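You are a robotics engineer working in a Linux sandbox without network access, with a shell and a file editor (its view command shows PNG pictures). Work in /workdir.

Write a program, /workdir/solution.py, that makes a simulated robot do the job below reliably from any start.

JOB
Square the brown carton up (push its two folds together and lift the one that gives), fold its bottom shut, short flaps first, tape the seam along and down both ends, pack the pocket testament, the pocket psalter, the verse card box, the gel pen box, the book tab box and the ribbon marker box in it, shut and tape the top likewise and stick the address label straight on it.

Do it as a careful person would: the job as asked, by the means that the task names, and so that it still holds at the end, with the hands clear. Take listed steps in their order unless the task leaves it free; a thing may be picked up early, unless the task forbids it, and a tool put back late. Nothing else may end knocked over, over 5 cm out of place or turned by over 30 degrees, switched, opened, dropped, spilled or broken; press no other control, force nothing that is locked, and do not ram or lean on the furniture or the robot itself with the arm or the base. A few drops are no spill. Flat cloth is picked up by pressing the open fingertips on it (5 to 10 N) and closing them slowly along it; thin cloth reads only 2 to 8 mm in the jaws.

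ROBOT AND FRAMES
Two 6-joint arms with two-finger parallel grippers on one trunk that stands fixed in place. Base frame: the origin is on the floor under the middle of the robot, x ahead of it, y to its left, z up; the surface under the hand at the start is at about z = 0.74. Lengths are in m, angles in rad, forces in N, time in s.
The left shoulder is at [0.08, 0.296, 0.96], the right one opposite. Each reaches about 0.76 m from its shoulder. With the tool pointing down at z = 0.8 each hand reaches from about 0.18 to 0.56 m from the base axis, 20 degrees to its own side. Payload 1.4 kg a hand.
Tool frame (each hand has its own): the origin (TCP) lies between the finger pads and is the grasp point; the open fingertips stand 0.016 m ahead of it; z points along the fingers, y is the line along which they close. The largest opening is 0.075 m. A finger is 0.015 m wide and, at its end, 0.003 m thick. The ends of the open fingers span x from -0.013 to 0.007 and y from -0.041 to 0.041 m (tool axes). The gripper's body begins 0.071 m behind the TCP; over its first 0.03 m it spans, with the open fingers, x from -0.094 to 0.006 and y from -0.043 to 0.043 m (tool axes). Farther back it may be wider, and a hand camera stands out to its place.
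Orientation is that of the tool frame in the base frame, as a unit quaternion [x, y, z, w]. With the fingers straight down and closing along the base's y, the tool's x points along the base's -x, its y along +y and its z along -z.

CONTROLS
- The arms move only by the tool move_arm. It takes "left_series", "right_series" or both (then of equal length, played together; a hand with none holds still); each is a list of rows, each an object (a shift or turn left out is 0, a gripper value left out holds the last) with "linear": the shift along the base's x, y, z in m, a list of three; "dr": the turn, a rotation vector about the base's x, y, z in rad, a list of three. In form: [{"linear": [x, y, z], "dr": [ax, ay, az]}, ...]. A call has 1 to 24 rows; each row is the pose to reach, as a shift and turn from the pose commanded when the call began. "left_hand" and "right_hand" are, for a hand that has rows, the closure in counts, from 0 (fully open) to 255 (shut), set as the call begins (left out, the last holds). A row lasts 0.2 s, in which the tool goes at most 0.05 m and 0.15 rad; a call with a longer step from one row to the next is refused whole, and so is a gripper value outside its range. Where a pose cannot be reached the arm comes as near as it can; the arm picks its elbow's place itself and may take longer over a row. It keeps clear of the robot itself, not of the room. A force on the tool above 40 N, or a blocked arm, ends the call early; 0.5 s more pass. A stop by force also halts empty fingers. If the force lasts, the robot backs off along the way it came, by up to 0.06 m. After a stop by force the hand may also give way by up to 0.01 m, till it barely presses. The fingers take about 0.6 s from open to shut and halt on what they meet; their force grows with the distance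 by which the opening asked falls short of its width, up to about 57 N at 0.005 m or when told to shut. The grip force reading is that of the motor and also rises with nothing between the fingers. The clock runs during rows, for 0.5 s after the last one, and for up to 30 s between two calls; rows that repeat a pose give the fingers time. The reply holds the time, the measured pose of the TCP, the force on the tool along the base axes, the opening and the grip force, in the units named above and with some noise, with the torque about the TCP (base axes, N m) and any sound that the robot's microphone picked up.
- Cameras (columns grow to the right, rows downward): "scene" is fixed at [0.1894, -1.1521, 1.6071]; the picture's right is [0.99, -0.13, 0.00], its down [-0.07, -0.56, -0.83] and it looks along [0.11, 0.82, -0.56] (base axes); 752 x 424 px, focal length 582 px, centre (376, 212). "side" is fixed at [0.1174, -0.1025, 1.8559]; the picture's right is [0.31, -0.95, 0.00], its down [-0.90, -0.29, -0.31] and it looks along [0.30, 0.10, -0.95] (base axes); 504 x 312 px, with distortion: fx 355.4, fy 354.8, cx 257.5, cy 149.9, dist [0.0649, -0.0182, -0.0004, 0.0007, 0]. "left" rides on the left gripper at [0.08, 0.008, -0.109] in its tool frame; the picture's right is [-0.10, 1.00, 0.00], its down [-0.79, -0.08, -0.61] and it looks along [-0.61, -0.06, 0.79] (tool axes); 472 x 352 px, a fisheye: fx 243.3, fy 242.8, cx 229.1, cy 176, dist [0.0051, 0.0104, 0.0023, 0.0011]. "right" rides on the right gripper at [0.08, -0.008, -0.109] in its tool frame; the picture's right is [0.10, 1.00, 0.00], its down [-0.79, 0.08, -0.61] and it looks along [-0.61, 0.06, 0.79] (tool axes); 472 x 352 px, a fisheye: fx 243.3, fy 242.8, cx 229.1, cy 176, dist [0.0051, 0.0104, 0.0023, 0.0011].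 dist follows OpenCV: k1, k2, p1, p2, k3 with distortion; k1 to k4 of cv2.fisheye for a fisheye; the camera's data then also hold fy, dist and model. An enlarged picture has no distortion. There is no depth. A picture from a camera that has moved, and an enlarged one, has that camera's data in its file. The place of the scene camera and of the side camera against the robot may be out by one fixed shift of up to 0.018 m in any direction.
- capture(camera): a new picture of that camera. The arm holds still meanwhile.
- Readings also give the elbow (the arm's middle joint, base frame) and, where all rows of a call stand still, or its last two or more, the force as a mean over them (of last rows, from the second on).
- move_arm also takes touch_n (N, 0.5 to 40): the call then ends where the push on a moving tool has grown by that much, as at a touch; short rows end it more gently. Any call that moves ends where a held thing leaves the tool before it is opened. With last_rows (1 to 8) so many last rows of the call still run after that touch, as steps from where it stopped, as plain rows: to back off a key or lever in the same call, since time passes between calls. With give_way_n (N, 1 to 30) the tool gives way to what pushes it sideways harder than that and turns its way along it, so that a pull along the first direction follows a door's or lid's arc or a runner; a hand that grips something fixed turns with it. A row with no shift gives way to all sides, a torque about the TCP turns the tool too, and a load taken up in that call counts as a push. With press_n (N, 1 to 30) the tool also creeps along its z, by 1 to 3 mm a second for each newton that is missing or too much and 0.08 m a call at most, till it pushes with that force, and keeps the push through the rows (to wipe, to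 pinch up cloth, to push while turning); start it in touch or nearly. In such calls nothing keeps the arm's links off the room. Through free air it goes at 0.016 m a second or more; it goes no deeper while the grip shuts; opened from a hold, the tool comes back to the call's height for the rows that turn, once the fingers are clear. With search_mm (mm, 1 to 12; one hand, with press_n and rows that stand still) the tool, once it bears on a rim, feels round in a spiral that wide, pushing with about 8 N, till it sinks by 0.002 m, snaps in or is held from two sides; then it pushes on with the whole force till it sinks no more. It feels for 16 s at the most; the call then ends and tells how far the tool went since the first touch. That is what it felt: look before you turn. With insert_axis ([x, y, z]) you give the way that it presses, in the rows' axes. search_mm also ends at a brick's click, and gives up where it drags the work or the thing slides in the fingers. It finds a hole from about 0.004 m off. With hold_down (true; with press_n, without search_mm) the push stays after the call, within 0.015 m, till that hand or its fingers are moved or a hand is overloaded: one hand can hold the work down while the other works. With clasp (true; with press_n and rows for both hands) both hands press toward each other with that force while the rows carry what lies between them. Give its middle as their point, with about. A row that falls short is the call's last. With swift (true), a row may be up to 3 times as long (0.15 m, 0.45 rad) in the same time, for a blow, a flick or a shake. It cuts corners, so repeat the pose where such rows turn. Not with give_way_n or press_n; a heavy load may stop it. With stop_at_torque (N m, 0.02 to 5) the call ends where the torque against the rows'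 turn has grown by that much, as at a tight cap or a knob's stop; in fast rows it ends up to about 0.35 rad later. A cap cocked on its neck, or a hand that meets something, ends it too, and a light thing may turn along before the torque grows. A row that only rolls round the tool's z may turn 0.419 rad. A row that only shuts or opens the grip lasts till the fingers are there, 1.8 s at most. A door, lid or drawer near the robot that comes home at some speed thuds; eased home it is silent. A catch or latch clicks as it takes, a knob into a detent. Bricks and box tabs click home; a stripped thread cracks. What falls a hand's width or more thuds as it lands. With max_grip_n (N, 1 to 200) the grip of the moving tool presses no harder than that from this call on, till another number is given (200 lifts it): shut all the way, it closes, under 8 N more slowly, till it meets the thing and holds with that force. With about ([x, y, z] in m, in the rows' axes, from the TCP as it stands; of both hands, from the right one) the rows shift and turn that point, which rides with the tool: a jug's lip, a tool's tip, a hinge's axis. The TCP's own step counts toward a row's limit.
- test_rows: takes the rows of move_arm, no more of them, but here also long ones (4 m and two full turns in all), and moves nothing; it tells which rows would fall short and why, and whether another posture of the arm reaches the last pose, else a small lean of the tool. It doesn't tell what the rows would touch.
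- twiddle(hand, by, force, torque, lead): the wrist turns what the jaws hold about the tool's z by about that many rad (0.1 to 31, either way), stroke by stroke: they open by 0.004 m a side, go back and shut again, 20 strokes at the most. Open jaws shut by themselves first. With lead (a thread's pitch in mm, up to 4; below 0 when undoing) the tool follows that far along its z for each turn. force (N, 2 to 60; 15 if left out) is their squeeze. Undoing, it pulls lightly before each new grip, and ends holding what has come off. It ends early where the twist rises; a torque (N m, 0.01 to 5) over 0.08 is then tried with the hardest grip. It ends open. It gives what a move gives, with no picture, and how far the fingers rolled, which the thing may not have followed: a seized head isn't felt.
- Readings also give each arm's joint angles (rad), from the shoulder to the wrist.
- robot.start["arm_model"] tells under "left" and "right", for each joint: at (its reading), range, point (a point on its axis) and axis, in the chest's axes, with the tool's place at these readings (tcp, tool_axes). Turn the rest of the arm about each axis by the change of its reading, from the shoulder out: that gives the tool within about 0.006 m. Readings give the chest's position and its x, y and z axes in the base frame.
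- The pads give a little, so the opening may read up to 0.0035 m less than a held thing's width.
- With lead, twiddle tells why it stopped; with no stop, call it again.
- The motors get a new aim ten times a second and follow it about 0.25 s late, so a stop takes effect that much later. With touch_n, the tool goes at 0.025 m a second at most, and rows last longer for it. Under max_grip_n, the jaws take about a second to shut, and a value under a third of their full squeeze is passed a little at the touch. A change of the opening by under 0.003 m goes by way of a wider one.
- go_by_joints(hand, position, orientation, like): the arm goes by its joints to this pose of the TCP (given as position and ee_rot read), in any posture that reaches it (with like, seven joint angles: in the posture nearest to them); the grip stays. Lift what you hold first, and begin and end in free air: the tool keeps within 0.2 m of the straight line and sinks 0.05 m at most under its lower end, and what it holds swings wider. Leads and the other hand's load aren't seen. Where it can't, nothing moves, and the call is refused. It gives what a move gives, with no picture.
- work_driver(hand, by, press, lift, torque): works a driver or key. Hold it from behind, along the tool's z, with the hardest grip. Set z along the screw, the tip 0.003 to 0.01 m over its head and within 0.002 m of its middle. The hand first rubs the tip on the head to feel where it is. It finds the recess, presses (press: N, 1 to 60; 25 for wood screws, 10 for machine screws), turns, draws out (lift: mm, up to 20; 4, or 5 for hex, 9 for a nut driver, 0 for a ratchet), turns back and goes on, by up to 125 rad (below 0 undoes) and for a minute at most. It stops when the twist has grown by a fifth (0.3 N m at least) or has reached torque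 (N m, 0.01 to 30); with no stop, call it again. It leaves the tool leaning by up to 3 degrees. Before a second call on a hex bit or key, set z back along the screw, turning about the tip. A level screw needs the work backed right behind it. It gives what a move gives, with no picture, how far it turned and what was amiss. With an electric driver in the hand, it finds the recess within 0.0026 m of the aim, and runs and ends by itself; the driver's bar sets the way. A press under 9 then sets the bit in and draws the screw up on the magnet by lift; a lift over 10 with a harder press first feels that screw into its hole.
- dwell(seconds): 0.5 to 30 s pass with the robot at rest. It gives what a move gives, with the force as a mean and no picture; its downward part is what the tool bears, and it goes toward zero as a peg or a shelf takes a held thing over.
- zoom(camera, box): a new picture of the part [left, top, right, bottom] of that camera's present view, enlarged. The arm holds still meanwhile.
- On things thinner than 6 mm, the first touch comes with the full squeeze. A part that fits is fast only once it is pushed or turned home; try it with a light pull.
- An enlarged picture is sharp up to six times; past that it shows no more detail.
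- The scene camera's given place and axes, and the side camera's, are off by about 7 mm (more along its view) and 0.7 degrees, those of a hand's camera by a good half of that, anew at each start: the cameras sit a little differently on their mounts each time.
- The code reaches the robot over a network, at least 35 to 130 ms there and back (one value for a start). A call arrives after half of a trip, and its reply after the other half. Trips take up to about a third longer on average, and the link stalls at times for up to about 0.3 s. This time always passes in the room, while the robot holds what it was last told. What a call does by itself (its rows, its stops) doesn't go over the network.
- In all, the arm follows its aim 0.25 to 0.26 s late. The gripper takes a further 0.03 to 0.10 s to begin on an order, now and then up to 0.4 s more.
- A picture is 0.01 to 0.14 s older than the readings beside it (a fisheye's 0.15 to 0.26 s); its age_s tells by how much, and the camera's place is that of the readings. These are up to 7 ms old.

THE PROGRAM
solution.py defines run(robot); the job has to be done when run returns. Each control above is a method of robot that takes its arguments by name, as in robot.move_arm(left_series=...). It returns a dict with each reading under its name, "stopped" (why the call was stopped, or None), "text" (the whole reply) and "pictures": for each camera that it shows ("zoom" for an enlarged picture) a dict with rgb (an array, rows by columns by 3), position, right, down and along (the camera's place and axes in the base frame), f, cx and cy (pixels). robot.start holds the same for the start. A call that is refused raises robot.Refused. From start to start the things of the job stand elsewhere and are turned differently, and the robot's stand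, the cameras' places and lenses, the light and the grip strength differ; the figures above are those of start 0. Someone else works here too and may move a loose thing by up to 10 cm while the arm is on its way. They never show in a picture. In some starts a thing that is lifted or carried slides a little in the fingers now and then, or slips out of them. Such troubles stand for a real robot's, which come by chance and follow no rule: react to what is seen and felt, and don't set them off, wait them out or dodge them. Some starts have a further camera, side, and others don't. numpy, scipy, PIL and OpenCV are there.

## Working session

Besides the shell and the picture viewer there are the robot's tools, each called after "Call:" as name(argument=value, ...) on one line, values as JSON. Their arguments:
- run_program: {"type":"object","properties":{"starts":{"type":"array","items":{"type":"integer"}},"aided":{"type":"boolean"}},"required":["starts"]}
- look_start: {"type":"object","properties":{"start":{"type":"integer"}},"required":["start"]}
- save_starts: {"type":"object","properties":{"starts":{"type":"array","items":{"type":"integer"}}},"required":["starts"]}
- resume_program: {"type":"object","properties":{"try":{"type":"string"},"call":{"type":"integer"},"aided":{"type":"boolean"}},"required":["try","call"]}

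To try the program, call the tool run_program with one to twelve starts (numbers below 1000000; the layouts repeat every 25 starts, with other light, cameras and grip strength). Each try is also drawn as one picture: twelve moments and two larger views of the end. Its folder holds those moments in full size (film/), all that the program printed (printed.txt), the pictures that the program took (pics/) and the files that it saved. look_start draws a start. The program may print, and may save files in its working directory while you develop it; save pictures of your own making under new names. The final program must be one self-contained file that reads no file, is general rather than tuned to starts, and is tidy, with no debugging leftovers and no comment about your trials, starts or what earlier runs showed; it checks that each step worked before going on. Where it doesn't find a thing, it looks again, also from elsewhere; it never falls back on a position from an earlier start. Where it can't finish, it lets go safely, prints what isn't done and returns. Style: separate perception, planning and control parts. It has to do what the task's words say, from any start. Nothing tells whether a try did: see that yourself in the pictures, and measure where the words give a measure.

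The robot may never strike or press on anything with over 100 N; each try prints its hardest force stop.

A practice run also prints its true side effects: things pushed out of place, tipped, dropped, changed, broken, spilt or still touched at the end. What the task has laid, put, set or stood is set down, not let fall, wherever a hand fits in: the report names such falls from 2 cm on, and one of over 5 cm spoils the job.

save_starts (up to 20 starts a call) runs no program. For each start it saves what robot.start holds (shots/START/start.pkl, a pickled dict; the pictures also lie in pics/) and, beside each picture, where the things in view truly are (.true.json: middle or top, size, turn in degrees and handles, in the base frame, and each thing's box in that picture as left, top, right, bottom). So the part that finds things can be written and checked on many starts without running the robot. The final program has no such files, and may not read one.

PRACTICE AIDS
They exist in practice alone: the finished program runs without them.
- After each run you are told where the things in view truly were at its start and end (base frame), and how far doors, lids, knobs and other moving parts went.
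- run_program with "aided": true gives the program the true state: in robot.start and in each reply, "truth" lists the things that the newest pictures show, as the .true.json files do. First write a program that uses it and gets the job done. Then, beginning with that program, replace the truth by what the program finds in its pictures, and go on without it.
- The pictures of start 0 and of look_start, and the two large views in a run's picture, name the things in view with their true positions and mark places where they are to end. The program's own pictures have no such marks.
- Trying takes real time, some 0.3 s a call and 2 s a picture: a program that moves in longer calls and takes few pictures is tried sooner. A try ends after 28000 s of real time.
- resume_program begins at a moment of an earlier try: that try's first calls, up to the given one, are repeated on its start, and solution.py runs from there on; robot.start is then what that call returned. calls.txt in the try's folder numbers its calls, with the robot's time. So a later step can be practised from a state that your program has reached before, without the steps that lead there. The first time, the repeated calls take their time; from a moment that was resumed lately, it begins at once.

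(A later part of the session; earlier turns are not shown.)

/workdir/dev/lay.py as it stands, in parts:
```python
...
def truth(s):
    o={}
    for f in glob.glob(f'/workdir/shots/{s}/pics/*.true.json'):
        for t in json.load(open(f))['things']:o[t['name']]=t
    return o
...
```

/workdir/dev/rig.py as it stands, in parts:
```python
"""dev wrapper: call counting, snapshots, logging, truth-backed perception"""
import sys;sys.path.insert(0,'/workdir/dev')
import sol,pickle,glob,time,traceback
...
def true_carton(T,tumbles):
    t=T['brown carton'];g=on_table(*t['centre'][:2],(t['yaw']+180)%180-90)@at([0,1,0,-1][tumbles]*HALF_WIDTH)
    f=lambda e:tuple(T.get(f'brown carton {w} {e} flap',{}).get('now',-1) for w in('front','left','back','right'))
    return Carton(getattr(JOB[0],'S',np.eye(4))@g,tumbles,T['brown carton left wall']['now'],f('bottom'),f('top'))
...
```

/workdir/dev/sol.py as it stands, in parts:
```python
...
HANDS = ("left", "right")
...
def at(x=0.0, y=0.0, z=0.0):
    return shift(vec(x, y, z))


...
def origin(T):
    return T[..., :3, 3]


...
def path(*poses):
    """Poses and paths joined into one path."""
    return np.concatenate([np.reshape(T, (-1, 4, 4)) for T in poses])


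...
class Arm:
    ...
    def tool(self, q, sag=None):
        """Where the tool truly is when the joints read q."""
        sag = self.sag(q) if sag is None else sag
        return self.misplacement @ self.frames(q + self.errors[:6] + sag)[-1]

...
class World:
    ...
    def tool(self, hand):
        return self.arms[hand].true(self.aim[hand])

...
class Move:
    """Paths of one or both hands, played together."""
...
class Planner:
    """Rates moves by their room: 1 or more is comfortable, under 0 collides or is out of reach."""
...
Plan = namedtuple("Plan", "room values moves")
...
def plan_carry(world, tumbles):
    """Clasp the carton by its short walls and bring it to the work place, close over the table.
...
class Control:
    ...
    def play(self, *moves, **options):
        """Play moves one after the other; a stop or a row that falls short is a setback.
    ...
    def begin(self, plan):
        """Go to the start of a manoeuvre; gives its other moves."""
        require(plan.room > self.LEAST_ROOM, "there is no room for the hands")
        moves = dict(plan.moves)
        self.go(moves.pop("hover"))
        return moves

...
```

```bash
cd /workdir && for s in 300 301 302 305 307 309 321 322; do echo "--- $s"; W=250 tools/log 'plan carry|carry.(turn|land)|== step [25]' $s 078 | sed 's/gun\[.*//; s/ q .*//; s/left_/l/g; s/right_/r/g; s/plan carry \([^ ]*\) .*margin/\1 m/; s/cone_gain=\([^ ]*\).*/g\1/; s/carry.turn.*//; s/carry.land//' | grep -v '^ #[0-9]* $' | awk '/== step/{printf "%s %s ", $2,$3; next} /m=/{p=$0; next} {print p, "\n     ", $0}' ; done; ls runs/078_start309/film | head -20
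```

```text
--- 300
step 2  .79 m=0.023 nearer=-0.0101 spread=0.0444 ldip=37.4 rdip=30.5 lcone=38.1 rcone=32.1 g5.11 
       #138  l:e[-4 6 -4] F[0 6 2] r:e[-1 -4 -2] F[0 -5 3] | carton[0.314,-0.022,0.866] y-87.0 t90
--- 301
step 2  .92 m=0.0369 nearer=0.000694 spread=0.05 ldip=39.1 rdip=26 lcone=37.7 rcone=45.4 g-2.86 
       #136  l:e[-3 2 -2] F[0 3 2] r:e[-1 0 4] F[3 -1 4] | carton[0.339,0.001,0.827] y-91.0 t42 lw=110
 .82 m=0.0287 nearer=-0.0117 spread=0.0481 ldip=50 rdip=25.8 lcone=27.5 rcone=40.1 g4.76 
       #160  l:e[-4 2 -2] F[-6 6 4] r:e[-1 -7 -5] F[0 -6 4] | carton[0.31,0.01,0.866] y-82.0 t90
step 5  .96 m=0.0254 nearer=0.00793 spread=0.051 ldip=41.3 rdip=29.6 lcone=45.4 rcone=45.6 g5.8 
       #338  l:e[-10 11 -9] F[-2 11 1] r:e[-6 -12 -9] F[0 -12 2] | carton[0.297,0.019,0.866] y-87.0 t90
 1.06 m=0.0253 nearer=-0.00826 spread=0.051 ldip=38 rdip=21.9 lcone=44.3 rcone=44.8 g4.73 
       #388  l:e[-2 5 0] F[-4 13 4] r:e[-10 -18 -27] F[-2 -14 2] | carton[0.361,0.035,0.902] y-93.0 t176
--- 302
step 2  .99 m=0.0327 nearer=-0.012 spread=0.0434 ldip=35.2 rdip=24.1 lcone=44.5 rcone=46 g16.1 
       #138  l:e[0 1 1] F[0 0 3] r:e[9 14 50] F[2 -5 30] | carton[0.428,-0.04,0.742] y-90.0 t0 lw=78
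 .95 m=0.0356 nearer=-0.00365 spread=0.0498 ldip=41.7 rdip=24.6 lcone=36.3 rcone=43.4 g1.69 
       #186  l:e[-3 4 -1] F[-5 5 3] r:e[-2 -6 0] F[0 -7 5] | carton[0.3,-0.046,0.866] y-92.0 t90 lw=94
step 5  1.00 m=0.026 nearer=0 spread=0.0497 ldip=38 rdip=24.1 lcone=46 rcone=43.2 g5 
       #454  l:e[-8 12 -11] F[-2 12 2] r:e[-4 -11 -8] F[-2 -12 2] | carton[0.38,-0.044,0.895] y-89.0 t180
 .66 m=0.0323 nearer=0.03 spread=0.0433 ldip=41.4 rdip=27.4 lcone=36.1 rcone=44.7 g6.28 
       #478  l:e[-5 10 -8] F[-2 12 2] r:e[-4 -12 -3] F[-5 -11 8] | carton[0.504,-0.024,0.793] y-88.0 t90
--- 305
step 2  .85 m=0.0268 nearer=-0.00545 spread=0.05 ldip=38.6 rdip=21.2 lcone=34.5 rcone=41.8 g3.78 
       #138  l:e[-4 4 -1] F[-2 8 5] r:e[-1 -7 -2] F[0 -8 6] | carton[0.307,-0.052,0.866] y-86.0 t90
--- 307
step 2  .81 m=0.023 nearer=-0.00545 spread=0.043 ldip=37.9 rdip=21 lcone=32.5 rcone=46 g5.72 
       #141  l:e[-10 7 15] F[-4 19 14] r:e[-5 -2 20] F[-1 -16 16] | carton[0.333,-0.051,0.816] y-91.0 t41 lw=97
 .87 m=0.0352 nearer=-0.00778 spread=0.0507 ldip=38.3 rdip=25.2 lcone=34 rcone=36.1 g1.93 
       #167  l:e[-2 3 1] F[-1 6 5] r:e[0 -5 -4] F[0 -7 2] | carton[0.306,-0.043,0.867] y-86.0 t90
step 5  1.08 m=0.026 nearer=0 spread=0.0497 ldip=38 rdip=24.1 lcone=46 rcone=43.2 g5 
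       #337  l:e[-7 13 -12] F[-2 9 2] r:e[-4 -11 -9] F[-4 -9 2] | carton[0.377,-0.048,0.896] y-88.0 t180
 .82 m=0.0297 nearer=0.0249 spread=0.0478 ldip=41.9 rdip=18 lcone=39.5 rcone=41.5 g7.4 
       #360  l:e[-8 12 -10] F[-2 9 2] r:e[0 -13 -8] F[0 -9 2] | carton[0.501,-0.017,0.792] y-87.0 t90
--- 309
step 2  1.37 m=0.0417 nearer=0 spread=0.0497 ldip=38 rdip=24.1 lcone=46 rcone=43.2 g5 
       #139  l:e[8 -3 36] F[0 16 21] r:e[7 2 36] F[0 -26 26] | carton[0.422,-0.024,0.742] y-83.0 t0 lw=79
 .99 m=0.0417 nearer=-0.0119 spread=0.0497 ldip=38 rdip=24.1 lcone=46 rcone=44.1 g5 
       #165  l:e[1 0 4] F[-1 2 3] r:e[-1 -2 -2] F[-5 0 1] | carton[0.387,-0.013,0.761] y-95.0 t10 lw=58
 1.01 m=0.0417 nearer=-0.0119 spread=0.0497 ldip=38 rdip=24.1 lcone=46 rcone=44.1 g5 
       #214  l:e[0 -1 5] F[0 1 3] r:e[-1 -3 -2] F[1 -2 0] | carton[0.386,-0.02,0.761] y-95.0 t10 lw=62
--- 321
step 2  .87 m=0.0306 nearer=0.00547 spread=0.0509 ldip=38.1 rdip=23.1 lcone=35.6 rcone=46 g7.03 
       #132  l:e[0 0 0] F[-3 0 1] r:e[9 6 24] F[2 -6 20] | carton[0.393,0.021,0.745] y-97.0 t4 bt=10 lw=71
 .99 m=0.0302 nearer=-0.012 spread=0.0501 ldip=35.2 rdip=25.9 lcone=44.3 rcone=46 g6.45 
       #178  l:e[-3 4 -3] F[-3 3 1] r:e[0 1 4] F[-1 -2 2] | carton[0.317,-0.002,0.829] y-93.0 t43 lw=113
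 .88 m=0.0241 nearer=-0.0101 spread=0.044 ldip=36.7 rdip=30.6 lcone=34 rcone=31.5 g4.45 
       #203  l:e[-4 3 -2] F[-2 8 4] r:e[0 -5 -1] F[-5 -7 4] | carton[0.298,0.018,0.866] y-83.0 t90
--- 322
step 2  .95 m=0.0409 nearer=-0.00784 spread=0.0505 ldip=37 rdip=23.1 lcone=42.1 rcone=43.8 g2.76 
       #144  l:e[0 0 1] F[-1 1 2] r:e[-2 0 2] F[-1 0 2] | carton[0.256,-0.068,0.849] y-69.0 t82 lw=69
00_0s.png
01_24s.png
02_51s.png
03_71s.png
04_100s.png
05_131s.png
06_174s.png
07_235s.png
08_294s.png
09_347s.png
10_441s.png
11_527s.png
```

```bash
cd /workdir && tools/sol "src='078_start309',step=2,upto=2,tries=1,trace={'carry.turn':3},film='hands',tips=1,shots=('carry.clasp',)"
```

```text
(no output)
```

Call:
resume_program(try="078_start309", call=126, aided=true)

```text
start 309: the program ran to its end; ended at 349 s after 54 calls; force stops 0; side effects: none; picture: runs/081_start309/film.png
truly, at the start (base frame, m): brown carton middle [0.437, -0.03, 0.742], turned -90.0 degrees; pocket testament middle [0.347, 0.155, 0.752], turned -87.0 degrees; brown carton inside top [0.392, -0.03, 0.818], turned -90.0 degrees; pocket psalter middle [0.396, 0.263, 0.749], turned -89.0 degrees; verse card box middle [0.469, 0.155, 0.752], turned -92.0 degrees; gel pen box middle [0.616, 0.302, 0.751], turned 99.0 degrees; book tab box middle [0.522, 0.223, 0.75], turned 103.0 degrees; ribbon marker box middle [0.612, 0.196, 0.75], turned 160.0 degrees; address label middle [0.385, -0.525, 0.815], turned -90.0 degrees; brown carton front bottom flap middle [0.348, -0.03, 0.742], turned to 0.0 degrees (shut 90.0, open 0.0); brown carton left bottom flap middle [0.352, 0.005, 0.748], turned to 0.0 degrees (shut 90.0, open 0.0); brown carton back bottom flap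 middle [0.348, -0.18, 0.751], turned to 0.0 degrees (shut 90.0, open 0.0); brown carton left wall middle [0.437, 0.005, 0.748], turned to 2.0 degrees (shut 90.0, open 0.0); brown carton back wall middle [0.437, -0.18, 0.751], turned to 178.0 degrees (shut 90.0, open 0.0); brown carton left top flap middle [0.522, 0.005, 0.748], turned to 0.0 degrees (shut 90.0, open 0.0); brown carton front top flap middle [0.526, -0.03, 0.742], turned to 0.0 degrees (shut 90.0, open 0.0)
truly, at the end (base frame, m): brown carton middle [0.436, 0.003, 0.742], turned -88.0 degrees; pocket testament middle [0.347, 0.155, 0.752], turned -87.0 degrees; brown carton inside top [0.392, 0.001, 0.818], turned -88.0 degrees; pocket psalter middle [0.396, 0.263, 0.749], turned -89.0 degrees; verse card box middle [0.469, 0.155, 0.752], turned -92.0 degrees; gel pen box middle [0.616, 0.302, 0.751], turned 99.0 degrees; book tab box middle [0.522, 0.223, 0.75], turned 103.0 degrees; ribbon marker box middle [0.612, 0.196, 0.75], turned 160.0 degrees; address label middle [0.385, -0.525, 0.815], turned -90.0 degrees; brown carton back bottom flap middle [0.351, -0.077, 0.874], turned to 0.0 degrees (shut 90.0, open 0.0); brown carton back wall middle [0.439, -0.073, 0.874], turned to 120.8 degrees (shut 90.0, open 0.0); brown carton right bottom flap middle [0.358, -0.15, 0.807], turned to -0.0 degrees (shut 90.0, open 0.0); brown carton left bottom flap middle [0.349, 0.073, 0.809], turned to 0.0 degrees (shut 90.0, open 0.0); brown carton right wall middle [0.442, -0.147, 0.807], turned to 59.2 degrees (shut 90.0, open 0.0); brown carton back top flap middle [0.528, -0.07, 0.874], turned to 0.0 degrees (shut 90.0, open 0.0); brown carton left wall middle [0.433, 0.076, 0.809], turned to 59.2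 degrees (shut 90.0, open 0.0)
truly, parts that move: brown carton front bottom flap turns from 90 (shut) to 0 (open) degrees: 0 at the start, 0 to 1.1 on the way, 1.1 at the end; brown carton left bottom flap turns from 90 (shut) to 0 (open) degrees: 0 at the start, 0 to 0 on the way, 0 at the end; brown carton back bottom flap turns from 90 (shut) to 0 (open) degrees: 0 at the start, 0 to 0 on the way, 0 at the end; brown carton left wall turns from 90 (shut) to 0 (open) degrees: 2 at the start, 2 to 135.1 on the way, 59.2 at the end; brown carton back wall turns from 90 (shut) to 0 (open) degrees: 178 at the start, 45 to 178 on the way, 120.8 at the end; brown carton left top flap turns from 90 (shut) to 0 (open) degrees: 0 at the start, 0 to 1.5 on the way, 1.3 at the end; brown carton front top flap turns from 90 (shut) to 0 (open) degrees: 0 at the start, 0 to 0.4 on the way, 0.4 at the end; brown carton back top flap turns from 90 (shut) to 0 (open) degrees: 0 at the start, 0 to 0 on the way, 0 at the end
```

```bash
cd /workdir && tools/log . 309 081 | sed 's/gun\[.*//' | head -24; tools/v 5 320 'v0[2-6]*' 309 081
```

```text
== step 2 call 126 279s cpu 1 stand it bottom up
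 plan carry 1.37 .1s x=0.375 y=-0.0501 yaw=3.01 margin=0.0417 nearer=0 spread=0.0497 left_dip=38 right_dip=24.1 left_cone=46 right_cone=43.2 cone_gain=5 
 *134 stayed True q .78@4 0s
 #135 carry.near l:e[0 1 -1] F[-3 2 4] r:e[0 -1 0] F[-2 0 4] TIP[3 130 -44][4 -130 -42] | carton[0.437,-0.073,0.742] y-89.0 t0
 #136 carry.clasp l:e[5 7 -6] F[-1 8 2] r:e[6 -6 -2] F[-2 -8 4] TIP[3 118 -43][4 -117 -42] | carton[0.438,-0.072,0.742] y-89.0 t0
 . l:e[6 6 -6] F[-2 3 -3] r:e[6 -6 -2] F[0 -5 -3] TIP[2 118 -18][2 -116 -17] carton[0.437,-0.07,0.754] y-89.0 t6 lw=83
 . l:e[3 6 -9] F[-1 4 -6] r:e[3 -4 -3] F[3 -5 -5] TIP[-5 121 1][-5 -112 5] carton[0.417,-0.065,0.772] y-87.0 t11 lw=79
 . l:e[1 4 -7] F[-3 1 -2] r:e[1 -2 -2] F[-1 -2 -3] TIP[-13 122 20][-12 -106 22] carton[0.403,-0.052,0.8] y-79.0 t20 lw=69
 . l:e[0 3 -3] F[-5 1 0] r:e[0 -2 -3] F[-2 0 -2] TIP[-19 124 35][-17 -103 33] carton[0.434,-0.034,0.789] y-85.0 t10 lw=67
 . l:e[0 1 0] F[-5 0 0] r:e[-1 0 0] F[-4 0 0] TIP[-24 125 44][-22 -98 43] carton[0.438,-0.025,0.742] y-87.0 t0 lw=78
 . l:e[1 1 0] F[-5 0 -1] r:e[-1 1 2] F[-5 0 0] TIP[-29 128 45][-28 -95 45] carton[0.438,-0.025,0.742] y-87.0 t0 lw=78
 . l:e[1 -1 -1] F[-7 -1 0] r:e[-1 1 2] F[-6 0 0] TIP[-35 129 37][-32 -92 39] carton[0.438,-0.025,0.742] y-87.0 t0 lw=78
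 . l:e[1 0 0] F[1 -1 -1] r:e[1 2 4] F[1 0 2] TIP[-42 133 25][-37 -87 29] carton[0.438,-0.025,0.742] y-87.0 t0 lw=67
 . l:e[0 1 -1] F[-6 0 0] r:e[0 1 4] F[-4 -2 2] TIP[-47 136 15][-41 -86 19] carton[0.437,-0.019,0.742] y-88.0 t0 lw=56
 #164 carry.turn l:e[0 1 -1] F[-6 0 0] r:e[0 1 4] F[-4 -2 2] TIP[-47 136 15][-41 -86 19] | carton[0.437,-0.019,0.742] y-88.0 t0 lw=56
 #165 carry.land l:e[0 1 0] F[1 0 2] r:e[0 0 5] F[0 0 4] TIP[-47 136 -3][-41 -87 1] | carton[0.436,0.003,0.742] y-88.0 t0 lw=45
 #166 carry.free l:e[-1 -1 -1] F[0 0 -2] r:e[0 1 -1] F[1 0 -3] TIP[-52 159 26][-42 -111 26] | carton[0.436,0.003,0.742] y-88.0 t0 lw=59
 *176 carton 433,2,3 t0 w58 true 1,-3,1 t0 w59 q .26 .46 .25 .25 .38 .71 3s
stand it bottom up: the carton has not turned
FAIL gave up
```

View /workdir/view/a.png

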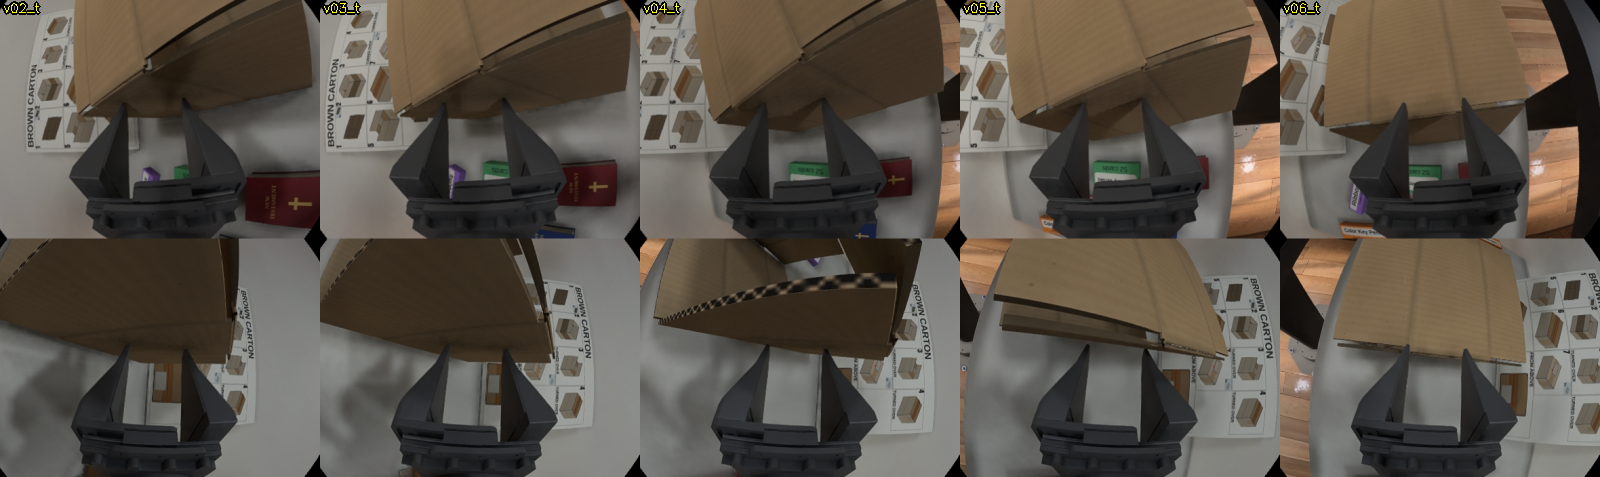

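```bash
cd /workdir && ls -d runs/07[1-5]*; W=150 tools/log . 203 074 | sed 's/gun\[.*//' | tail -32; echo; W=150 tools/log . 203 075 | sed 's/gun\[.*//' | tail -42
```

```text
runs/071_start203
runs/072_start203
runs/073_start203
runs/074_start203
runs/075_start203
== step 2 call 122 265s cpu 0 stand it bottom up
 plan carry .49 7.6s x=0.385 y=-0.0674 yaw=0.256 margin=0.0267 nearer=-0.005 spread=0.0521 left_dip=30.8 right_dip=24.5 left_cone=41.8 right_cone=42.8
 #127 carry.near l:e[-1 1 -1] F[0 2 5] r:e[0 0 1] F[-1 -2 4] | carton[0.323,-0.099,0.742] y-88.0 t0
 #128 carry.clasp l:e[10 10 -9] F[-3 14 -2] r:e[13 -10 -6] F[1 -9 -3] | carton[0.327,-0.093,0.742] y-87.0 t0
 #129 F11 l:e[11 12 -16] F[1 12 -6] r:e[13 -9 -7] F[1 -9 -4] | carton[0.324,-0.092,0.786] y-88.0 t2
 #130 F11 l:e[11 12 -16] F[1 11 -5] r:e[13 -9 -7] F[2 -9 -4] | carton[0.324,-0.092,0.786] y-88.0 t2
 #131 F11 l:e[11 12 -16] F[0 11 -4] r:e[13 -9 -7] F[2 -10 -3] | carton[0.324,-0.092,0.787] y-88.0 t2
 #132 F11 l:e[11 12 -15] F[-1 10 -4] r:e[13 -9 -7] F[2 -9 -4] | carton[0.324,-0.092,0.787] y-88.0 t2
 #133 F11 l:e[11 12 -15] F[0 12 -4] r:e[13 -9 -7] F[1 -10 -2] | carton[0.324,-0.092,0.787] y-88.0 t2
 #134 F11 l:e[10 11 -17] F[-1 14 -6] r:e[12 -10 -8] F[3 -9 -3] | carton[0.323,-0.092,0.825] y-88.0 t2 lw=87
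 #135 F11 l:e[11 12 -16] F[0 9 2] r:e[12 -10 -7] F[0 -9 2] | carton[0.323,-0.092,0.786] y-88.0 t2 lw=87
 #136 F11 l:e[10 12 -16] F[-3 12 -5] r:e[13 -10 -8] F[2 -10 -3] | carton[0.323,-0.092,0.825] y-88.0 t2 lw=87
 #137 F11 l:e[11 12 -17] F[-2 12 4] r:e[12 -9 -8] F[0 -10 3] | carton[0.322,-0.091,0.766] y-88.0 t2 lw=87
 #138 F10 l:e[10 11 -15] F[-1 11 -5] r:e[11 -9 -7] F[-1 -10 3] | carton[0.323,-0.091,0.766] y-88.0 t2 lw=87
 #139 F9 l:e[9 10 -14] F[-2 12 2] r:e[11 -8 -6] F[2 -11 -5] | carton[0.324,-0.091,0.767] y-88.0 t2 lw=87
 #140 F8 l:e[8 9 -13] F[-2 10 -4] r:e[10 -8 -6] F[1 -8 2] | carton[0.324,-0.091,0.766] y-88.0 t2 lw=87
 #141 F7 l:e[7 8 -13] F[-1 10 2] r:e[9 -7 -6] F[0 -6 -3] | carton[0.324,-0.092,0.766] y-88.0 t2 lw=87
 #142 F6 l:e[6 7 -12] F[2 6 -4] r:e[8 -6 -5] F[0 -5 -2] | carton[0.324,-0.092,0.766] y-88.0 t2 lw=87
 #143 F5 l:e[5 7 -10] F[-2 8 -3] r:e[7 -5 -5] F[-1 -6 2] | carton[0.324,-0.091,0.766] y-88.0 t2
 #144 F4 l:e[5 6 -9] F[-1 7 3] r:e[7 -5 -4] F[1 -4 -4] | carton[0.324,-0.092,0.766] y-88.0 t2
 #145 F3 l:e[4 5 -8] F[0 6 3] r:e[6 -4 -4] F[0 -3 0] | carton[0.324,-0.092,0.766] y-88.0 t2

== step 2 call 122 265s cpu 0 stand it bottom up
 plan carry .49 7.6s x=0.385 y=-0.0674 yaw=0.256 margin=0.0267 nearer=-0.005 spread=0.0521 left_dip=30.8 right_dip=24.5 left_cone=41.8 right_cone=42.8
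 #127 carry.near l:e[-2 1 -1] F[0 1 4] r:e[0 0 1] F[0 -2 3] | carton[0.323,-0.099,0.742] y-88.0 t0
 #128 carry.clasp l:e[10 10 -8] F[-5 15 -2] r:e[13 -10 -6] F[2 -12 -3] | carton[0.327,-0.094,0.742] y-87.0 t0
 #129 F11 0 .05 0 l:e[10 11 -16] F[-1 13 -7] r:e[13 -10 -8] F[2 -9 -5] | carton[0.323,-0.092,0.785] y-88.0 t2
 #130 F11 0 .1 0 l:e[11 12 -16] F[-1 13 -5] r:e[13 -10 -8] F[2 -10 -5] | carton[0.323,-0.092,0.834] y-88.0 t2
 #131 F11 .02 .12 0 l:e[9 11 -20] F[2 7 -6] r:e[11 -7 -5] F[1 -10 -2] | carton[0.341,-0.081,0.841] y-88.0 t10 lw=79
 #132 F11 .06 .12 0 l:e[6 10 -21] F[-9 10 -1] r:e[11 -7 -2] F[-3 -10 2] | carton[0.379,-0.06,0.841] y-87.0 t11 lw=77
 #133 F11 .06 .15 0 l:e[6 10 -21] F[-1 11 -8] r:e[11 -7 -2] F[0 -10 -1] | carton[0.38,-0.06,0.871] y-87.0 t12 lw=77
 #134 F11 .03 .12 0 l:e[-1 2 -6] F[1 2 3] r:e[3 -2 -1] F[2 -1 1] | carton[0.336,-0.075,0.877] y-77.0 t26 lw=63
 #135 F11 .03266666666666666 .12 8 l:e[0 1 -2] F[1 0 -2] r:e[0 0 0] F[-4 0 -1] | carton[0.26,-0.079,0.871] y-61.0 t82 lw=62
 #136 F11 .035333333333333335 .12 16 l:e[0 1 -1] F[-7 1 0] r:e[1 -1 1] F[-2 -1 -3] | carton[0.259,-0.078,0.867] y-60.0 t87 lw=61
 #137 F11 .038 .12 24 l:e[1 1 -1] F[-5 1 0] r:e[0 0 0] F[-4 2 0] | carton[0.262,-0.078,0.868] y-59.0 t90 lw=61
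 #138 F11 .04066666666666666 .12 32 l:e[0 1 -1] F[-6 1 -1] r:e[0 0 0] F[-4 2 -1] | carton[0.266,-0.077,0.866] y-60.0 t90 lw=61
 #139 F11 .043333333333333335 .12 40 l:e[0 1 -1] F[-6 0 0] r:e[0 0 0] F[-6 2 -1] | carton[0.27,-0.076,0.867] y-60.0 t90 lw=61
 #140 F11 .046 .12 48 l:e[0 0 -1] F[-7 0 0] r:e[0 0 0] F[-4 0 0] | carton[0.274,-0.075,0.868] y-59.0 t91 lw=61
 #141 F11 .048666666666666664 .12 56 l:e[-1 0 -1] F[-6 1 0] r:e[0 0 0] F[-6 1 0] | carton[0.277,-0.077,0.868] y-58.0 t90 lw=61
 #142 F11 .05133333333333333 .12 64 l:e[-1 0 0] F[-6 0 0] r:e[-1 0 0] F[2 -3 0] | carton[0.279,-0.076,0.868] y-57.0 t91 lw=61
 #143 F11 .054 .12 72 l:e[-1 1 -1] F[-6 -1 0] r:e[0 -1 0] F[-6 2 1] | carton[0.283,-0.077,0.866] y-56.0 t90 lw=62
```

```bash
cd /workdir && cat > solution.py <<'E'
import sys; sys.path.insert(0,'/workdir/dev')
import rig
from sol import *
def run(robot):
    job=rig.run(robot,src='078_start309',step=2,upto=1,verbose=False);w,c=job.world,job.control;R=c.robot
    def st():
        t=R.truth['brown carton'];T=R.truth
        return f"[z{(t['centre'][2]-.742)*1e3:.0f} t{t['tilt']} y{t['yaw']+90:.0f} w{T['brown carton left wall']['now']:.0f} L{(T['brown carton left wall']['centre'][2]-.818)*1e3:.0f} R{(T['brown carton right wall']['centre'][2]-.818)*1e3:.0f} F{c.reply['left_ft_force'][1]:.0f},{c.reply['right_ft_force'][1]:.0f}]"
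    import sol
    try:
      for lc,rc,F,mg in((46,43,5.5,.0417),(34,34,5.5,.0417),(46,43,9,.0417),(34,34,9,.0417),(46,43,5.5,.025),(46,43,5.5,.0417)):
        sol.LIGHT_CLASP=F;w.carton=replace(rig.true_carton(R.truth,0),wall=90);x,y,_=origin(w.carton.ground)
        v=dict(x=.375,y=-.05,yaw=3,margin=mg,nearer=0,spread=.0497,left_dip=38,right_dip=24,left_cone=lc,right_cone=rc,cone_gain=5)
        old=Planner.tune;Planner.tune=lambda s,b,*a,**k:Plan(1,v,b(**v));p=plan_carry(w,1);Planner.tune=old
        m=c.begin(p);c.play(m['near'],m['clasp']);o=f'{lc} {rc} {F} {mg} '+st()
        P={h:w.tool(h) for h in HANDS}
        for z in(.008,.016,.024,.032):
            c.play(Move({h:at(z=z)@P[h] for h in HANDS},.015));o+=st()
        c.play(Move(P,.015));o+=st();print(o)
        c.play(m['near'],p.moves['hover'])
    except Exception as e:print(repr(e))
E
tools/build
```

```text
(no output)
```

Call:
resume_program(try="078_start309", call=126, aided=true)

```text
start 309: the program ran to its end; ended at 363 s after 68 calls; force stops 0; side effects: none; picture: runs/082_start309/film.png
truly, at the start (base frame, m): brown carton middle [0.437, -0.03, 0.742], turned -90.0 degrees; pocket testament middle [0.347, 0.155, 0.752], turned -87.0 degrees; brown carton inside top [0.392, -0.03, 0.818], turned -90.0 degrees; pocket psalter middle [0.396, 0.263, 0.749], turned -89.0 degrees; verse card box middle [0.469, 0.155, 0.752], turned -92.0 degrees; gel pen box middle [0.616, 0.302, 0.751], turned 99.0 degrees; book tab box middle [0.522, 0.223, 0.75], turned 103.0 degrees; ribbon marker box middle [0.612, 0.196, 0.75], turned 160.0 degrees; address label middle [0.385, -0.525, 0.815], turned -90.0 degrees; brown carton front bottom flap middle [0.348,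 -0.03, 0.742], turned to 0.0 degrees (shut 90.0, open 0.0); brown carton left bottom flap middle [0.352, 0.005, 0.748], turned to 0.0 degrees (shut 90.0, open 0.0); brown carton back bottom flap middle [0.348, -0.18, 0.751], turned to 0.0 degrees (shut 90.0, open 0.0); brown carton left wall middle [0.437, 0.005, 0.748], turned to 2.0 degrees (shut 90.0, open 0.0); brown carton back wall middle [0.437, -0.18, 0.751], turned to 178.0 degrees (shut 90.0, open 0.0); brown carton left top flap middle [0.522, 0.005, 0.748], turned to 0.0 degrees (shut 90.0, open 0.0); brown carton front top flap middle [0.526, -0.03, 0.742], turned to 0.0 degrees (shut 90.0, open 0.0)
truly, at the end (base frame, m): brown carton middle [0.452, 0.001, 0.742], turned -71.0 degrees; pocket testament middle [0.347, 0.155, 0.752], turned -87.0 degrees; pocket psalter middle [0.396, 0.263, 0.749], turned -89.0 degrees; verse card box middle [0.467, 0.162, 0.752], turned -85.0 degrees; gel pen box middle [0.616, 0.302, 0.751], turned 99.0 degrees; book tab box middle [0.522, 0.223, 0.75], turned 103.0 degrees; ribbon marker box middle [0.612, 0.196, 0.75], turned 160.0 degrees; address label middle [0.385, -0.525, 0.815], turned -90.0 degrees; brown carton right wall middle [0.491, -0.114, 0.818], turned to 82.4 degrees (shut 90.0, open 0.0); brown carton left wall middle [0.419, 0.098, 0.818], turned to 82.4 degrees (shut 90.0, open 0.0); brown carton right bottom flap middle [0.41, -0.142, 0.818], turned to -0.0 degrees (shut 90.0, open 0.0); brown carton left bottom flap middle [0.338, 0.07, 0.818], turned to 0.0 degrees (shut 90.0, open 0.0); brown carton right top flap middle [0.571, -0.087, 0.818], turned to -0.0 degrees (shut 90.0, open 0.0); brown carton left top flap middle [0.499, 0.124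, 0.818], turned to 1.3 degrees (shut 90.0, open 0.0); brown carton back wall middle [0.458, -0.018, 0.894], turned to 97.6 degrees (shut 90.0, open 0.0); brown carton back bottom flap middle [0.374, -0.046, 0.894], turned to 0.0 degrees (shut 90.0, open 0.0)
truly, parts that move: brown carton front bottom flap turns from 90 (shut) to 0 (open) degrees: 0 at the start, 0 to 0.2 on the way, 0.1 at the end; brown carton left bottom flap turns from 90 (shut) to 0 (open) degrees: 0 at the start, 0 to 0 on the way, 0 at the end; brown carton back bottom flap turns from 90 (shut) to 0 (open) degrees: 0 at the start, 0 to 0 on the way, 0 at the end; brown carton left wall turns from 90 (shut) to 0 (open) degrees: 2 at the start, 2 to 90.4 on the way, 82.4 at the end; brown carton back wall turns from 90 (shut) to 0 (open) degrees: 178 at the start, 89.6 to 178 on the way, 97.6 at the end; brown carton left top flap turns from 90 (shut) to 0 (open) degrees: 0 at the start, 0 to 1.4 on the way, 1.3 at the end; brown carton front top flap turns from 90 (shut) to 0 (open) degrees: 0 at the start, 0 to 0.4 on the way, 0.4 at the end; brown carton right bottom flap turns from 90 (shut) to 0 (open) degrees: -0 at the start, -0 to -0 on the way, -0 at the end
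```

```bash
cd /workdir && W=300 tools/log . 309 082
```

```text
== step 2 call 126 279s cpu 0 stand it bottom up
46 43 5.5 .0417 [z0 t0 y1 w90 L1 R1 F7,-8][z3 t2 y1 w88 L1 R7 F6,-7][z7 t4 y1 w86 L1 R15 F6,-6][z11 t6 y1 w84 L1 R22 F5,-5][z15 t8 y1 w81 L1 R31 F4,-5][z24 t13 y6 w73 L0 R49 F3,-4]
34 34 5.5 .0417 [z0 t0 y6 w90 L1 R1 F8,-6][z4 t0 y6 w90 L6 R5 F6,-6][z12 t0 y6 w89 L13 R14 F6,-4][z20 t0 y6 w89 L21 R22 F4,-6][z29 t0 y6 w89 L29 R30 F6,-6][z0 t0 y6 w89 L1 R1 F9,-7]
46 43 9 .0417 [z0 t0 y7 w89 L1 R2 F8,-10][z3 t2 y7 w87 L1 R8 F8,-9][z8 t4 y7 w85 L2 R16 F7,-9][z16 t4 y8 w84 L9 R25 F5,-8][z24 t4 y8 w84 L16 R33 F7,-8][z34 t18 y13 w62 L0 R68 F2,-1]
34 34 9 .0417 [z0 t0 y13 w90 L1 R1 F9,-9][z6 t0 y13 w90 L6 R7 F9,-10][z14 t1 y13 w89 L14 R16 F8,-9][z21 t1 y13 w89 L21 R23 F9,-8][z29 t1 y13 w89 L29 R31 F10,-8][z0 t0 y13 w90 L1 R1 F13,-10]
46 43 5.5 .025 [z0 t0 y13 w90 L1 R1 F8,-8][z3 t2 y13 w88 L1 R7 F5,-7][z7 t4 y14 w86 L1 R15 F6,-5][z10 t6 y14 w84 L1 R22 F4,-5][z17 t7 y14 w82 L5 R30 F4,-4][z29 t15 y18 w71 L0 R59 F3,-4]
46 43 5.5 .0417 [z0 t0 y17 w90 L1 R1 F7,-6][z2 t1 y17 w88 L1 R6 F4,-6][z7 t4 y17 w86 L1 R15 F5,-5][z10 t5 y17 w84 L1 R22 F5,-6][z13 t7 y18 w82 L1 R28 F2,-4][z28 t15 y21 w72 L0 R56 F2,-3]
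```

```bash
cd /workdir
cat src/54_plan_tape.py; cat tools/dry tools/dryall; cat dev/dry*.py | head -70
```

```text
# ======================================================================================
# Planning: the tape gun
# ======================================================================================

LEFT_END_PUSH, SEAM_PUSH, RIGHT_END_PUSH = 6.0, 12.0, 9.0      # the roller's, to make the tape stick
END_TILT = 57                       # of the gun, such that the blade stays off the right wall


def bearing_gun(world, gun, grip, force=(0, 0, 0), weight=GUN_WEIGHT):
    """What to aim at so that the held gun gets to a pose and its roller exerts the force."""
    arm, (roller, balance) = world.arms["right"], place(inverse(grip), [(0, 0, 0), GUN_BALANCE])
    return arm.pressing(arm.pressing(gun @ grip, (0, 0, weight), balance), force, roller)


def work_pitch(world):
    """The least pitch of the grip at which the roller comfortably reaches the left end wall."""
    for pitch in range(148, 169, 4):
        crest = rolling(replace(world, hold=(pitch,)), [(END_WALL + ROLLER, 0, 12, -3.5, 0)])
        if world.arms["right"].posture(crest.paths["right"])[1] > 0.2:
            break
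    return pitch


def swivel(gun, hold, pitch, rear, slide, lag):
    """The tool's path from a grip on the lying gun to the hold, the roller's end on the table."""
    share, foot = np.linspace(0, 1, 20), at(ROLLER, 0, -GUN_HALF_WIDTH)
    reared = gun @ at(slide * share) @ foot @ Ry(rear * share) @ inverse(foot)
    return reared @ gun_grip(pitch + (hold[0] - pitch) * share ** lag, hold[1], hold[2] * share)


SWIVEL_RANGES = dict(pitch=(20, -25, 35), rear=(66, 55, 78), slide=(0, -0.03, 0.08), lag=(1, 1, 1.8))


def plan_take_gun(world):
    """Grip the handle lightly and rear the gun up, so that it swivels to the working grip."""
    arm, hold = world.arms["right"], (work_pitch(world), 0, 0)
    work = dict(touch=("table",), ignore=("gun",))

    def build(**values):
        way = swivel(world.gun, hold, **values)
        return {"hover": Move({"right": at(z=0.06) @ way[0]}, opening={"right": 0.05}),
                "lower": Move({"right": way[0]}, 0.02, 1, touch=("table", "gun")),
                "swivel": Move({"right": arm.pressing(way[1:], (0, 0, GUN_WEIGHT / 2))}, 0.015, 2, **work),
                "lift": Move({"right": at(z=0.06) @ way[-1]}, 0.015, **work)}

    return Planner(world).tune(build, **SWIVEL_RANGES)


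def plan_put_gun(world):
    """The reverse of taking it."""
    arm, grip = world.arms["right"], gun_grip(*world.hold)
    work = dict(touch=("table",))

    def build(**values):
        way = swivel(world.gun_home, world.hold, **values)[::-1]
        return {"hover": Move({"right": bearing_gun(world, at(z=0.045) @ way[0] @ inverse(grip), grip)}),
                "land": Move({"right": way[0]}, 0.008, 2, **work),
                "swivel": Move({"right": arm.pressing(way, (0, 0, 1.5))}, 0.015, 2, **work),
                "free": Move({"right": at(z=0.06) @ way[-1]}, 0.03, opening={"right": 0.05}, **work)}

    return Planner(replace(world, load={})).tune(build, **SWIVEL_RANGES)


def rolling(world, stations, step=0.006, rest=0):
    """Lead the roller through stations (y, z, tilt, force y, force z) in the seam's plane."""
    mouth, grip = world.carton.mouth, gun_grip(*world.hold)
    y, z, tilt, force_y, force_z = np.array(stations, float).T
    gun, force = mouth @ at(0, y, z) @ Ry(90) @ Rz(tilt), rotate(mouth, vec(0, force_y, force_z))
    feel = {"right": Contact(origin(inverse(grip)), origin(gun[-1]), unit(force[-1]))} if force[-1].any() else {}
    return Move({"right": bearing_gun(world, gun, grip, force)}, step, rest, touch=("carton",),
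                ignore=("packed",), feel=feel)


def plan_show_gun(world):
    """Hold the gun over the seam."""
    def build(y, tilt):
        return {"hover": Move(rolling(world, [(y, 0.095, tilt, 0, 0)]).paths)}

    return Planner(world).tune(build, y=(-0.04, -0.12, 0), tilt=(40, 20, 60))


def run_out(world, start_y, start_tilt, run_tilt):
    """Set the roller down on the seam, and roll it to the right end and off it."""
    y, tilt = np.linspace((start_y, start_tilt), (0.008 - END_WALL, run_tilt), 4).T
    moves = {"touch": rolling(world, [(start_y, ROLLER, start_tilt, 0, force) for force in (0, -4)], rest=1),
             "press": rolling(world, [(start_y, ROLLER, start_tilt, 0, -SEAM_PUSH)], 0.008, 1)}
    for leg in range(4):
        moves[f"roll {leg}"] = rolling(world, [(y[leg], ROLLER, tilt[leg], 0, -SEAM_PUSH)])
    moves["over"] = rolling(world, [(-END_WALL - 0.008, ROLLER + 0.004, END_TILT, 0, -2),
                                    (-END_WALL - ROLLER - 0.012, ROLLER, END_TILT, 0, 0)])
    return moves


def plan_tack(world):
    """Two fingertips shut the long flaps while a short strip is laid toward the right."""
    mouth, left = world.carton.mouth, world.arms["left"]

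    def build(hold_y, hold_lean, start_y, run_tilt):
        def fingers(z, force):
            tool = mouth @ at(0, hold_y, z) @ Rx(-hold_lean) @ Rz(-90) @ DOWN @ FROM_TIP
            return left.pressing(tool, vec(z=-np.asarray(force)))

        return {"hover": Move({"left": fingers(0.085, 0)}, opening={"left": 0.066}),
                "hold": Move({"left": fingers([0.05, 0.025, 0], [0, 6, 18])}, 0.008, 1, touch=("carton",)),
                "near": rolling(world, [(start_y, 0.06, run_tilt, 0, 0)]),
                **run_out(world, start_y, run_tilt, run_tilt)}

    shut = replace(world, carton=world.carton.with_upper_flaps(90, 90, 90, 90))
    return Planner(shut).tune(build, hold_y=(0.08, 0.06, 0.09), hold_lean=(40, 25, 55),
                              start_y=(0, -0.025, 0.02), run_tilt=(45, 25, 60))


def plan_strip(world):
    """The left hand steadies the carton while a strip is laid up the left wall and along the seam."""
    mouth, left = world.carton.mouth, world.arms["left"]
    wall = END_WALL + ROLLER

    def build(hold_y, hold_yaw, hold_lean, tilt, run_tilt):
        spread = min(0.07, 0.018 / max(abs(sin(hold_yaw)), 0.1))

        def fingers(z, force):
            tool = mouth @ at(-0.06, hold_y, z) @ Rz(hold_yaw) @ Ry(-hold_lean) @ DOWN @ FROM_TIP
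            return left.pressing(tool, vec(z=-np.asarray(force)))

        return {"hover": Move({"left": fingers(0.04, 0)}, opening={"left": spread}),
                "hold": Move({"left": fingers([0.005, 0], [0, 19])}, 0.008, 1, touch=("carton",)),
                "near": rolling(world, [(0, 0.05, run_tilt, 0, 0), (wall + 0.02, 0.035, tilt + 10, 0, 0),
                                        (wall + 0.02, -0.046, tilt, 0, 0)], 0.02),
                "meet": rolling(world, [(wall, -0.046, tilt, -3, 0)], rest=1),
                "set": rolling(world, [(wall, -0.046, tilt, -LEFT_END_PUSH, 0)], rest=1),
                "up": rolling(world, [(wall, -0.01, tilt, -LEFT_END_PUSH, 0)]),
                "crest": rolling(world, [(wall + 0.006, -0.002, tilt, 0, 0),
                                         (wall + 0.006, ROLLER + 0.008, tilt, 0, 0),
                                         (END_WALL - 0.008, ROLLER + 0.008, tilt, 0, 0)]),
                **run_out(world, END_WALL - 0.008, tilt, run_tilt)}

    return Planner(world).tune(build, hold_y=(0.065, -0.02, 0.075), hold_yaw=(-30, -60, 10),
                               hold_lean=(70, 35, 72), tilt=(10, 5, 13), run_tilt=(45, 25, 60))


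def plan_strip_end(world):
    """The left hand backs the carton up while the strip is led down the right wall and cut."""
    mouth, left = world.carton.mouth, world.arms["left"]
    wall = -END_WALL - ROLLER

    def build(lean, depth, tilt):
        def fingers(gap, force, lift=0.0):
            tool = (mouth @ at(0, END_WALL + gap, lift - depth) @ Rx(-lean) @ Rz(90) @ DOWN
                    @ at(0.004) @ FROM_TIP)
            return left.pressing(tool, rotate(mouth, vec(y=-force)))

        def both(gap, z, tilt, force, step=0.006, rest=1):
            move = rolling(world, [(wall - gap, z, tilt, force, 0)], step, rest)
            return replace(move, paths={**move.paths, "left": fingers(0.003 + gap / 2, 0.9 * force)})

        return {"hover": Move({"left": fingers(0.025, 0, 0.01)}, opening={"left": 0.07}),
                "round": both(0.012, -0.02, tilt, 0, 0.008, 0),
                "near": both(0, -0.02, tilt, 0, 0.008, 0),
                "meet": both(0, -0.02, tilt, 3),
                "set": both(0, -0.014, tilt, 0.7 * RIGHT_END_PUSH),
                "press": both(0, -0.012, tilt, RIGHT_END_PUSH),
                "down": both(0, -0.053, tilt, RIGHT_END_PUSH),
                "cut": both(0, -0.056, 32, 5, 0.012),
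                "off": both(0.04, -0.05, 35, 0, 0.015, 0),
                "up": rolling(world, [(wall - 0.035, 0.03, 45, 0, 0)], 0.02)}

    return Planner(world).tune(build, lean=(55, 40, 75), depth=(0.03, 0.018, 0.04), tilt=(END_TILT, 52, 65))
#!/bin/bash
/workdir/tools/build; OMP_NUM_THREADS=1 OPENBLAS_NUM_THREADS=1 python3 /workdir/dev/dry.py "$@"
#!/bin/bash
# dryall N...: dry runs on two processors
/workdir/tools/build; echo "$@" | xargs -n1 -P2 sh -c 'OMP_NUM_THREADS=1 OPENBLAS_NUM_THREADS=1 python3 /workdir/dev/dry.py $0 2>&1 | tail -n 3' | sort -n | cut -c1-${W:-300}
"""dry N...: the whole job on an echoing robot with ideal perception, per layout"""
import sys,os,re;sys.path.insert(0,'/workdir/dev')
import sol,pickle,lay,fake,time
from sol import *
class Echo:
    Refused=RuntimeError
    def __init__(s): s.start=pickle.load(open('/workdir/shots/10/start.pkl','rb'));s.t=0;s.name=None
    def rep(s,aim={}):
        w=J.world;r=dict(s.start,stopped=None,text='',time=s.t)
        for h in HANDS:
            T=aim.get(h,w.aim[h]);r[h+'_position']=origin(T);r[h+'_ee_rot']=Rotation.from_matrix(T[:3,:3]).as_quat();r[h+'_gripper_width']=max(ITEMS[s.name][1] if s.name and h=='left' else .022 if len(w.packed)<6 or J.bare or w.hold is not None else 0,w.opening[h])
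        return r
    def dwell(s,seconds): s.t+=seconds;return s.rep()
    def move_arm(s,**k):
        w=J.world;a={}
        for h in HANDS:
            if h+'_series' in k:
                r=k[h+'_series'][-1];T=twist([0,0,0]+r['dr'])@w.aim[h];T[:3,3]=origin(w.aim[h])+r['linear'];a[h]=T;n=len(k[h+'_series'])
        s.t+=.5+.2*n;return s.rep(a)
class V:
    def disregard(s,x):return s
class Blind(Scout):
    n=0
    def glance(s,*a):s.n+=1;return V()
    def stayed(s,*a):s.n+=len(a[1]);return True
    def sights(s,*a):return True
    def calibrate(s):
        w=s.world;w.arms,w.carton,w.fixed=W.arms,W.carton,W.fixed
    def overview(s,names):s.world.items.update({n:W.items[n] for n in names})
    def find_item(s,n):s.control.robot.name=n;Scout.find_item(s,n)
def locate(v,model,g,*a):return {gun_solids:W.gun,label_solids:W.feeder if g[2,3]<.82 else g}.get(model,g),1
sol.Scout=Blind;sol.locate=locate;sol.search=lambda v,m,g,*a:g;sol.coverage=lambda *a:np.array([1,0]);sol.fit_carton=lambda v,g,*a:(g,1);sol.fit_hold=lambda v,t,g:(g,1);sol.taped_shares=lambda *a:{}
if os.path.exists('/workdir/dev/drystubs.py'):exec(open('/workdir/dev/drystubs.py').read())
_tune=Planner.tune;LIM=float(os.environ.get('LIM',0))
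def tune(self,build,*a,**k):
    p=_tune(self,build,*a,**k);n=build.__qualname__.split('.')[0][5:]
    if p.room<LIM and n not in('pick','put_gun') and (n,self.world.carton.tumbles)!=('take_gun',3):print(f'{n}{self.world.carton.tumbles}.'+re.sub(r'\[[^\]]*\]','',fake.explain(self,p.moves,p.room+.01,1)),end=' ')
    return p
Planner.tune=tune;Job.TRIES=1;sol.print=lambda x:print('<%s>'%x,end=' ')
for s in map(int,sys.argv[1:]):
    W=fake.world(s%25,s);R=Echo();J=Job(R);t=time.time();print(s,origin(W.carton.ground)[:2],end=' ')
    for st in J.steps():
        if not J.attempt(*st):pickle.dump(J.world,open(f'/tmp/dry{s}.pkl','wb'));break
    print(''.join('AB'[PILES[n]>0] for n in J.world.packed),flush=True)
Control.LEAST_ROOM=-99
_go=Control.go
def go(c,m):
    try:_go(c,m)
    except Setback:
        print('NOWAY(%s)'%sys._getframe(2).f_code.co_name,end=' ')
        for h,p in m.paths.items():c.world.aim[h]=c.world.arms[h].reading(path(p))[0]
Control.go=go
_pd=sol.plan_drag
def pd(w,n,g):print('drag%d'%(1e3*norm(origin(g)-origin(w.items[n]))),end=' ');return _pd(w,n,g)
sol.plan_drag=pd
def _play(c,*moves,**o):
    for m in moves:c.follow(m,o)
Control.play=_play
V.pose=np.eye(4)
sol.displacement=lambda *a:(np.zeros(3),1)
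if os.environ.get('ONLY')=='carry':
    def _f(s):s.world.carton=s.world.carton.with_upper_flaps(90,90,90,90)
    Job.fold=Job.tape=_f;_st=Job.steps;Job.steps=lambda s:_st(s)[:6]
    _pc=sol.plan_carry
    def pc(w,tumbles):p=_pc(w,tumbles);print('[%.2f m%.0f s%.0f]'%(p.room,p.values['margin']*1e3,p.values['spread']*1e3),end=' ');return p
    sol.plan_carry=pc
```

```bash
cd /workdir && f(){ W=200 tools/log '' $1 078 | sed -n "/== step $2/,/== step $(($2+1))/p" | sed 's/ q .*//; s/left_/l/g; s/right_/r/g'; }; echo 301; f 301 5 | sed 's/gun\[.*//' | grep -v -E 'carry.(near|free|clasp)|stayed' | sed -n '4,22p'; echo 300; f 300 4 | grep -E 'plan|carton [0-9]|hold|tape the' | head -12
```

```text
301
 #338 carry.land l:e[-10 11 -9] F[-2 11 1] r:e[-6 -12 -9] F[0 -12 2] | carton[0.297,0.019,0.866] y-87.0 t90
 *348 carton 369,25,4 t1 w88 87/91/82/78 true 3,-1,1 t1 w88 90/90/90/91
stand it upright: the carton has not turned
 plan carry 1.12 .5s x=0.355 y=0.0802 yaw=1.39 margin=0.0252 nearer=0 spread=0.0474 ldip=38 rdip=24.1 lcone=46 rcone=46 cone_gain=5.43 
 #362 carry.turn l:e[-22 28 -25] F[3 5 -3] r:e[21 6 58] F[4 -4 1] | carton[0.299,0.087,0.866] y-79.0 t90
stopped in row 2 (right hand): the force on the tool passed its limit at 42 N (the readings are from after the stop); the commanded pose is now the measured one
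 *373 carton 375,48,11 t1 w88 87/89/81/82 true 4,-2,0 t1 w88 90/90/90/90
stand it upright: the carton has not turned
 plan carry 1.06 1.2s x=0.356 y=0.0516 yaw=-1.05 margin=0.0253 nearer=-0.00826 spread=0.051 ldip=38 rdip=21.9 lcone=44.3 rcone=44.8 cone_gain=4.73 
 #387 carry.turn l:e[2 4 -2] F[2 14 1] r:e[-8 -17 -26] F[-8 -11 1] | carton[0.362,0.029,0.91] y-94.0 t172
 #388 carry.land l:e[-2 5 0] F[-4 13 4] r:e[-10 -18 -27] F[-2 -14 2] | carton[0.361,0.035,0.902] y-93.0 t176
 *398 carton 355,48,-2 t2 w88 true 1,-2,0 t2 w88
 plan carry -0.06 8.7s x=0.415 y=0.05 yaw=4.94 margin=0.023 nearer=0.0117 spread=0.04 ldip=31.4 rdip=28.7 lcone=35.7 rcone=46 cone_gain=12.8 free:r.free[0]=-0.06(body/gun)
right hand out of reach,approached as far as the arm can: row 5 (row 5: joint 4 at its end (1 is at the shoulder); short by .004 m and .035 rad)
 *418 carton 345,55,3 t2 w88 true 0,-2,1 t2 w88
stand it upright: the carton has not turned
FAIL gave up
300
== step 4 call 169 378s cpu 36 tape the bottom
 plan take_gun .98 .3s pitch=3.65 rear=70.7 slide=0.02 lag=1.31 
 plan show_gun 2.87 .0s y=-0.04 tilt=40 
 *189 hold 155 2 -1 true [-3. . -2.] tilt 89/94 yaw 96/101.0
 plan tack 1.02 .4s hold_y=0.08 hold_lean=40 start_y=-0.00382 run_tilt=46.3 
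 *200 carton 379,-18,2 t1 w89 55/49/81/83 true 3,-1,0 t1 w88 52/52/90/90
 plan tack 1.01 .4s hold_y=0.08 hold_lean=40 start_y=-0.00382 run_tilt=46.3 
 #202 tack.hold l:e[8 -19 19] F[-1 2 23] ROLL[-38 -618 268] t-23 d[-1 -2 2] | carton[0.312,-0.016,0.866] y-89.0 t90
 plan strip_end 1.14 .0s lean=55 depth=0.03 tilt=57 
 *231 carton 382,-14,4 t1 w88 89/91/82/84 true 3,0,0 t1 w88 90/90/90/90
 plan show_gun 3.07 .0s y=-0.04 tilt=40 
 *238 hold 159 2 -19 true [7. 2. -2.] tilt 88/92 yaw 100/99.0
```

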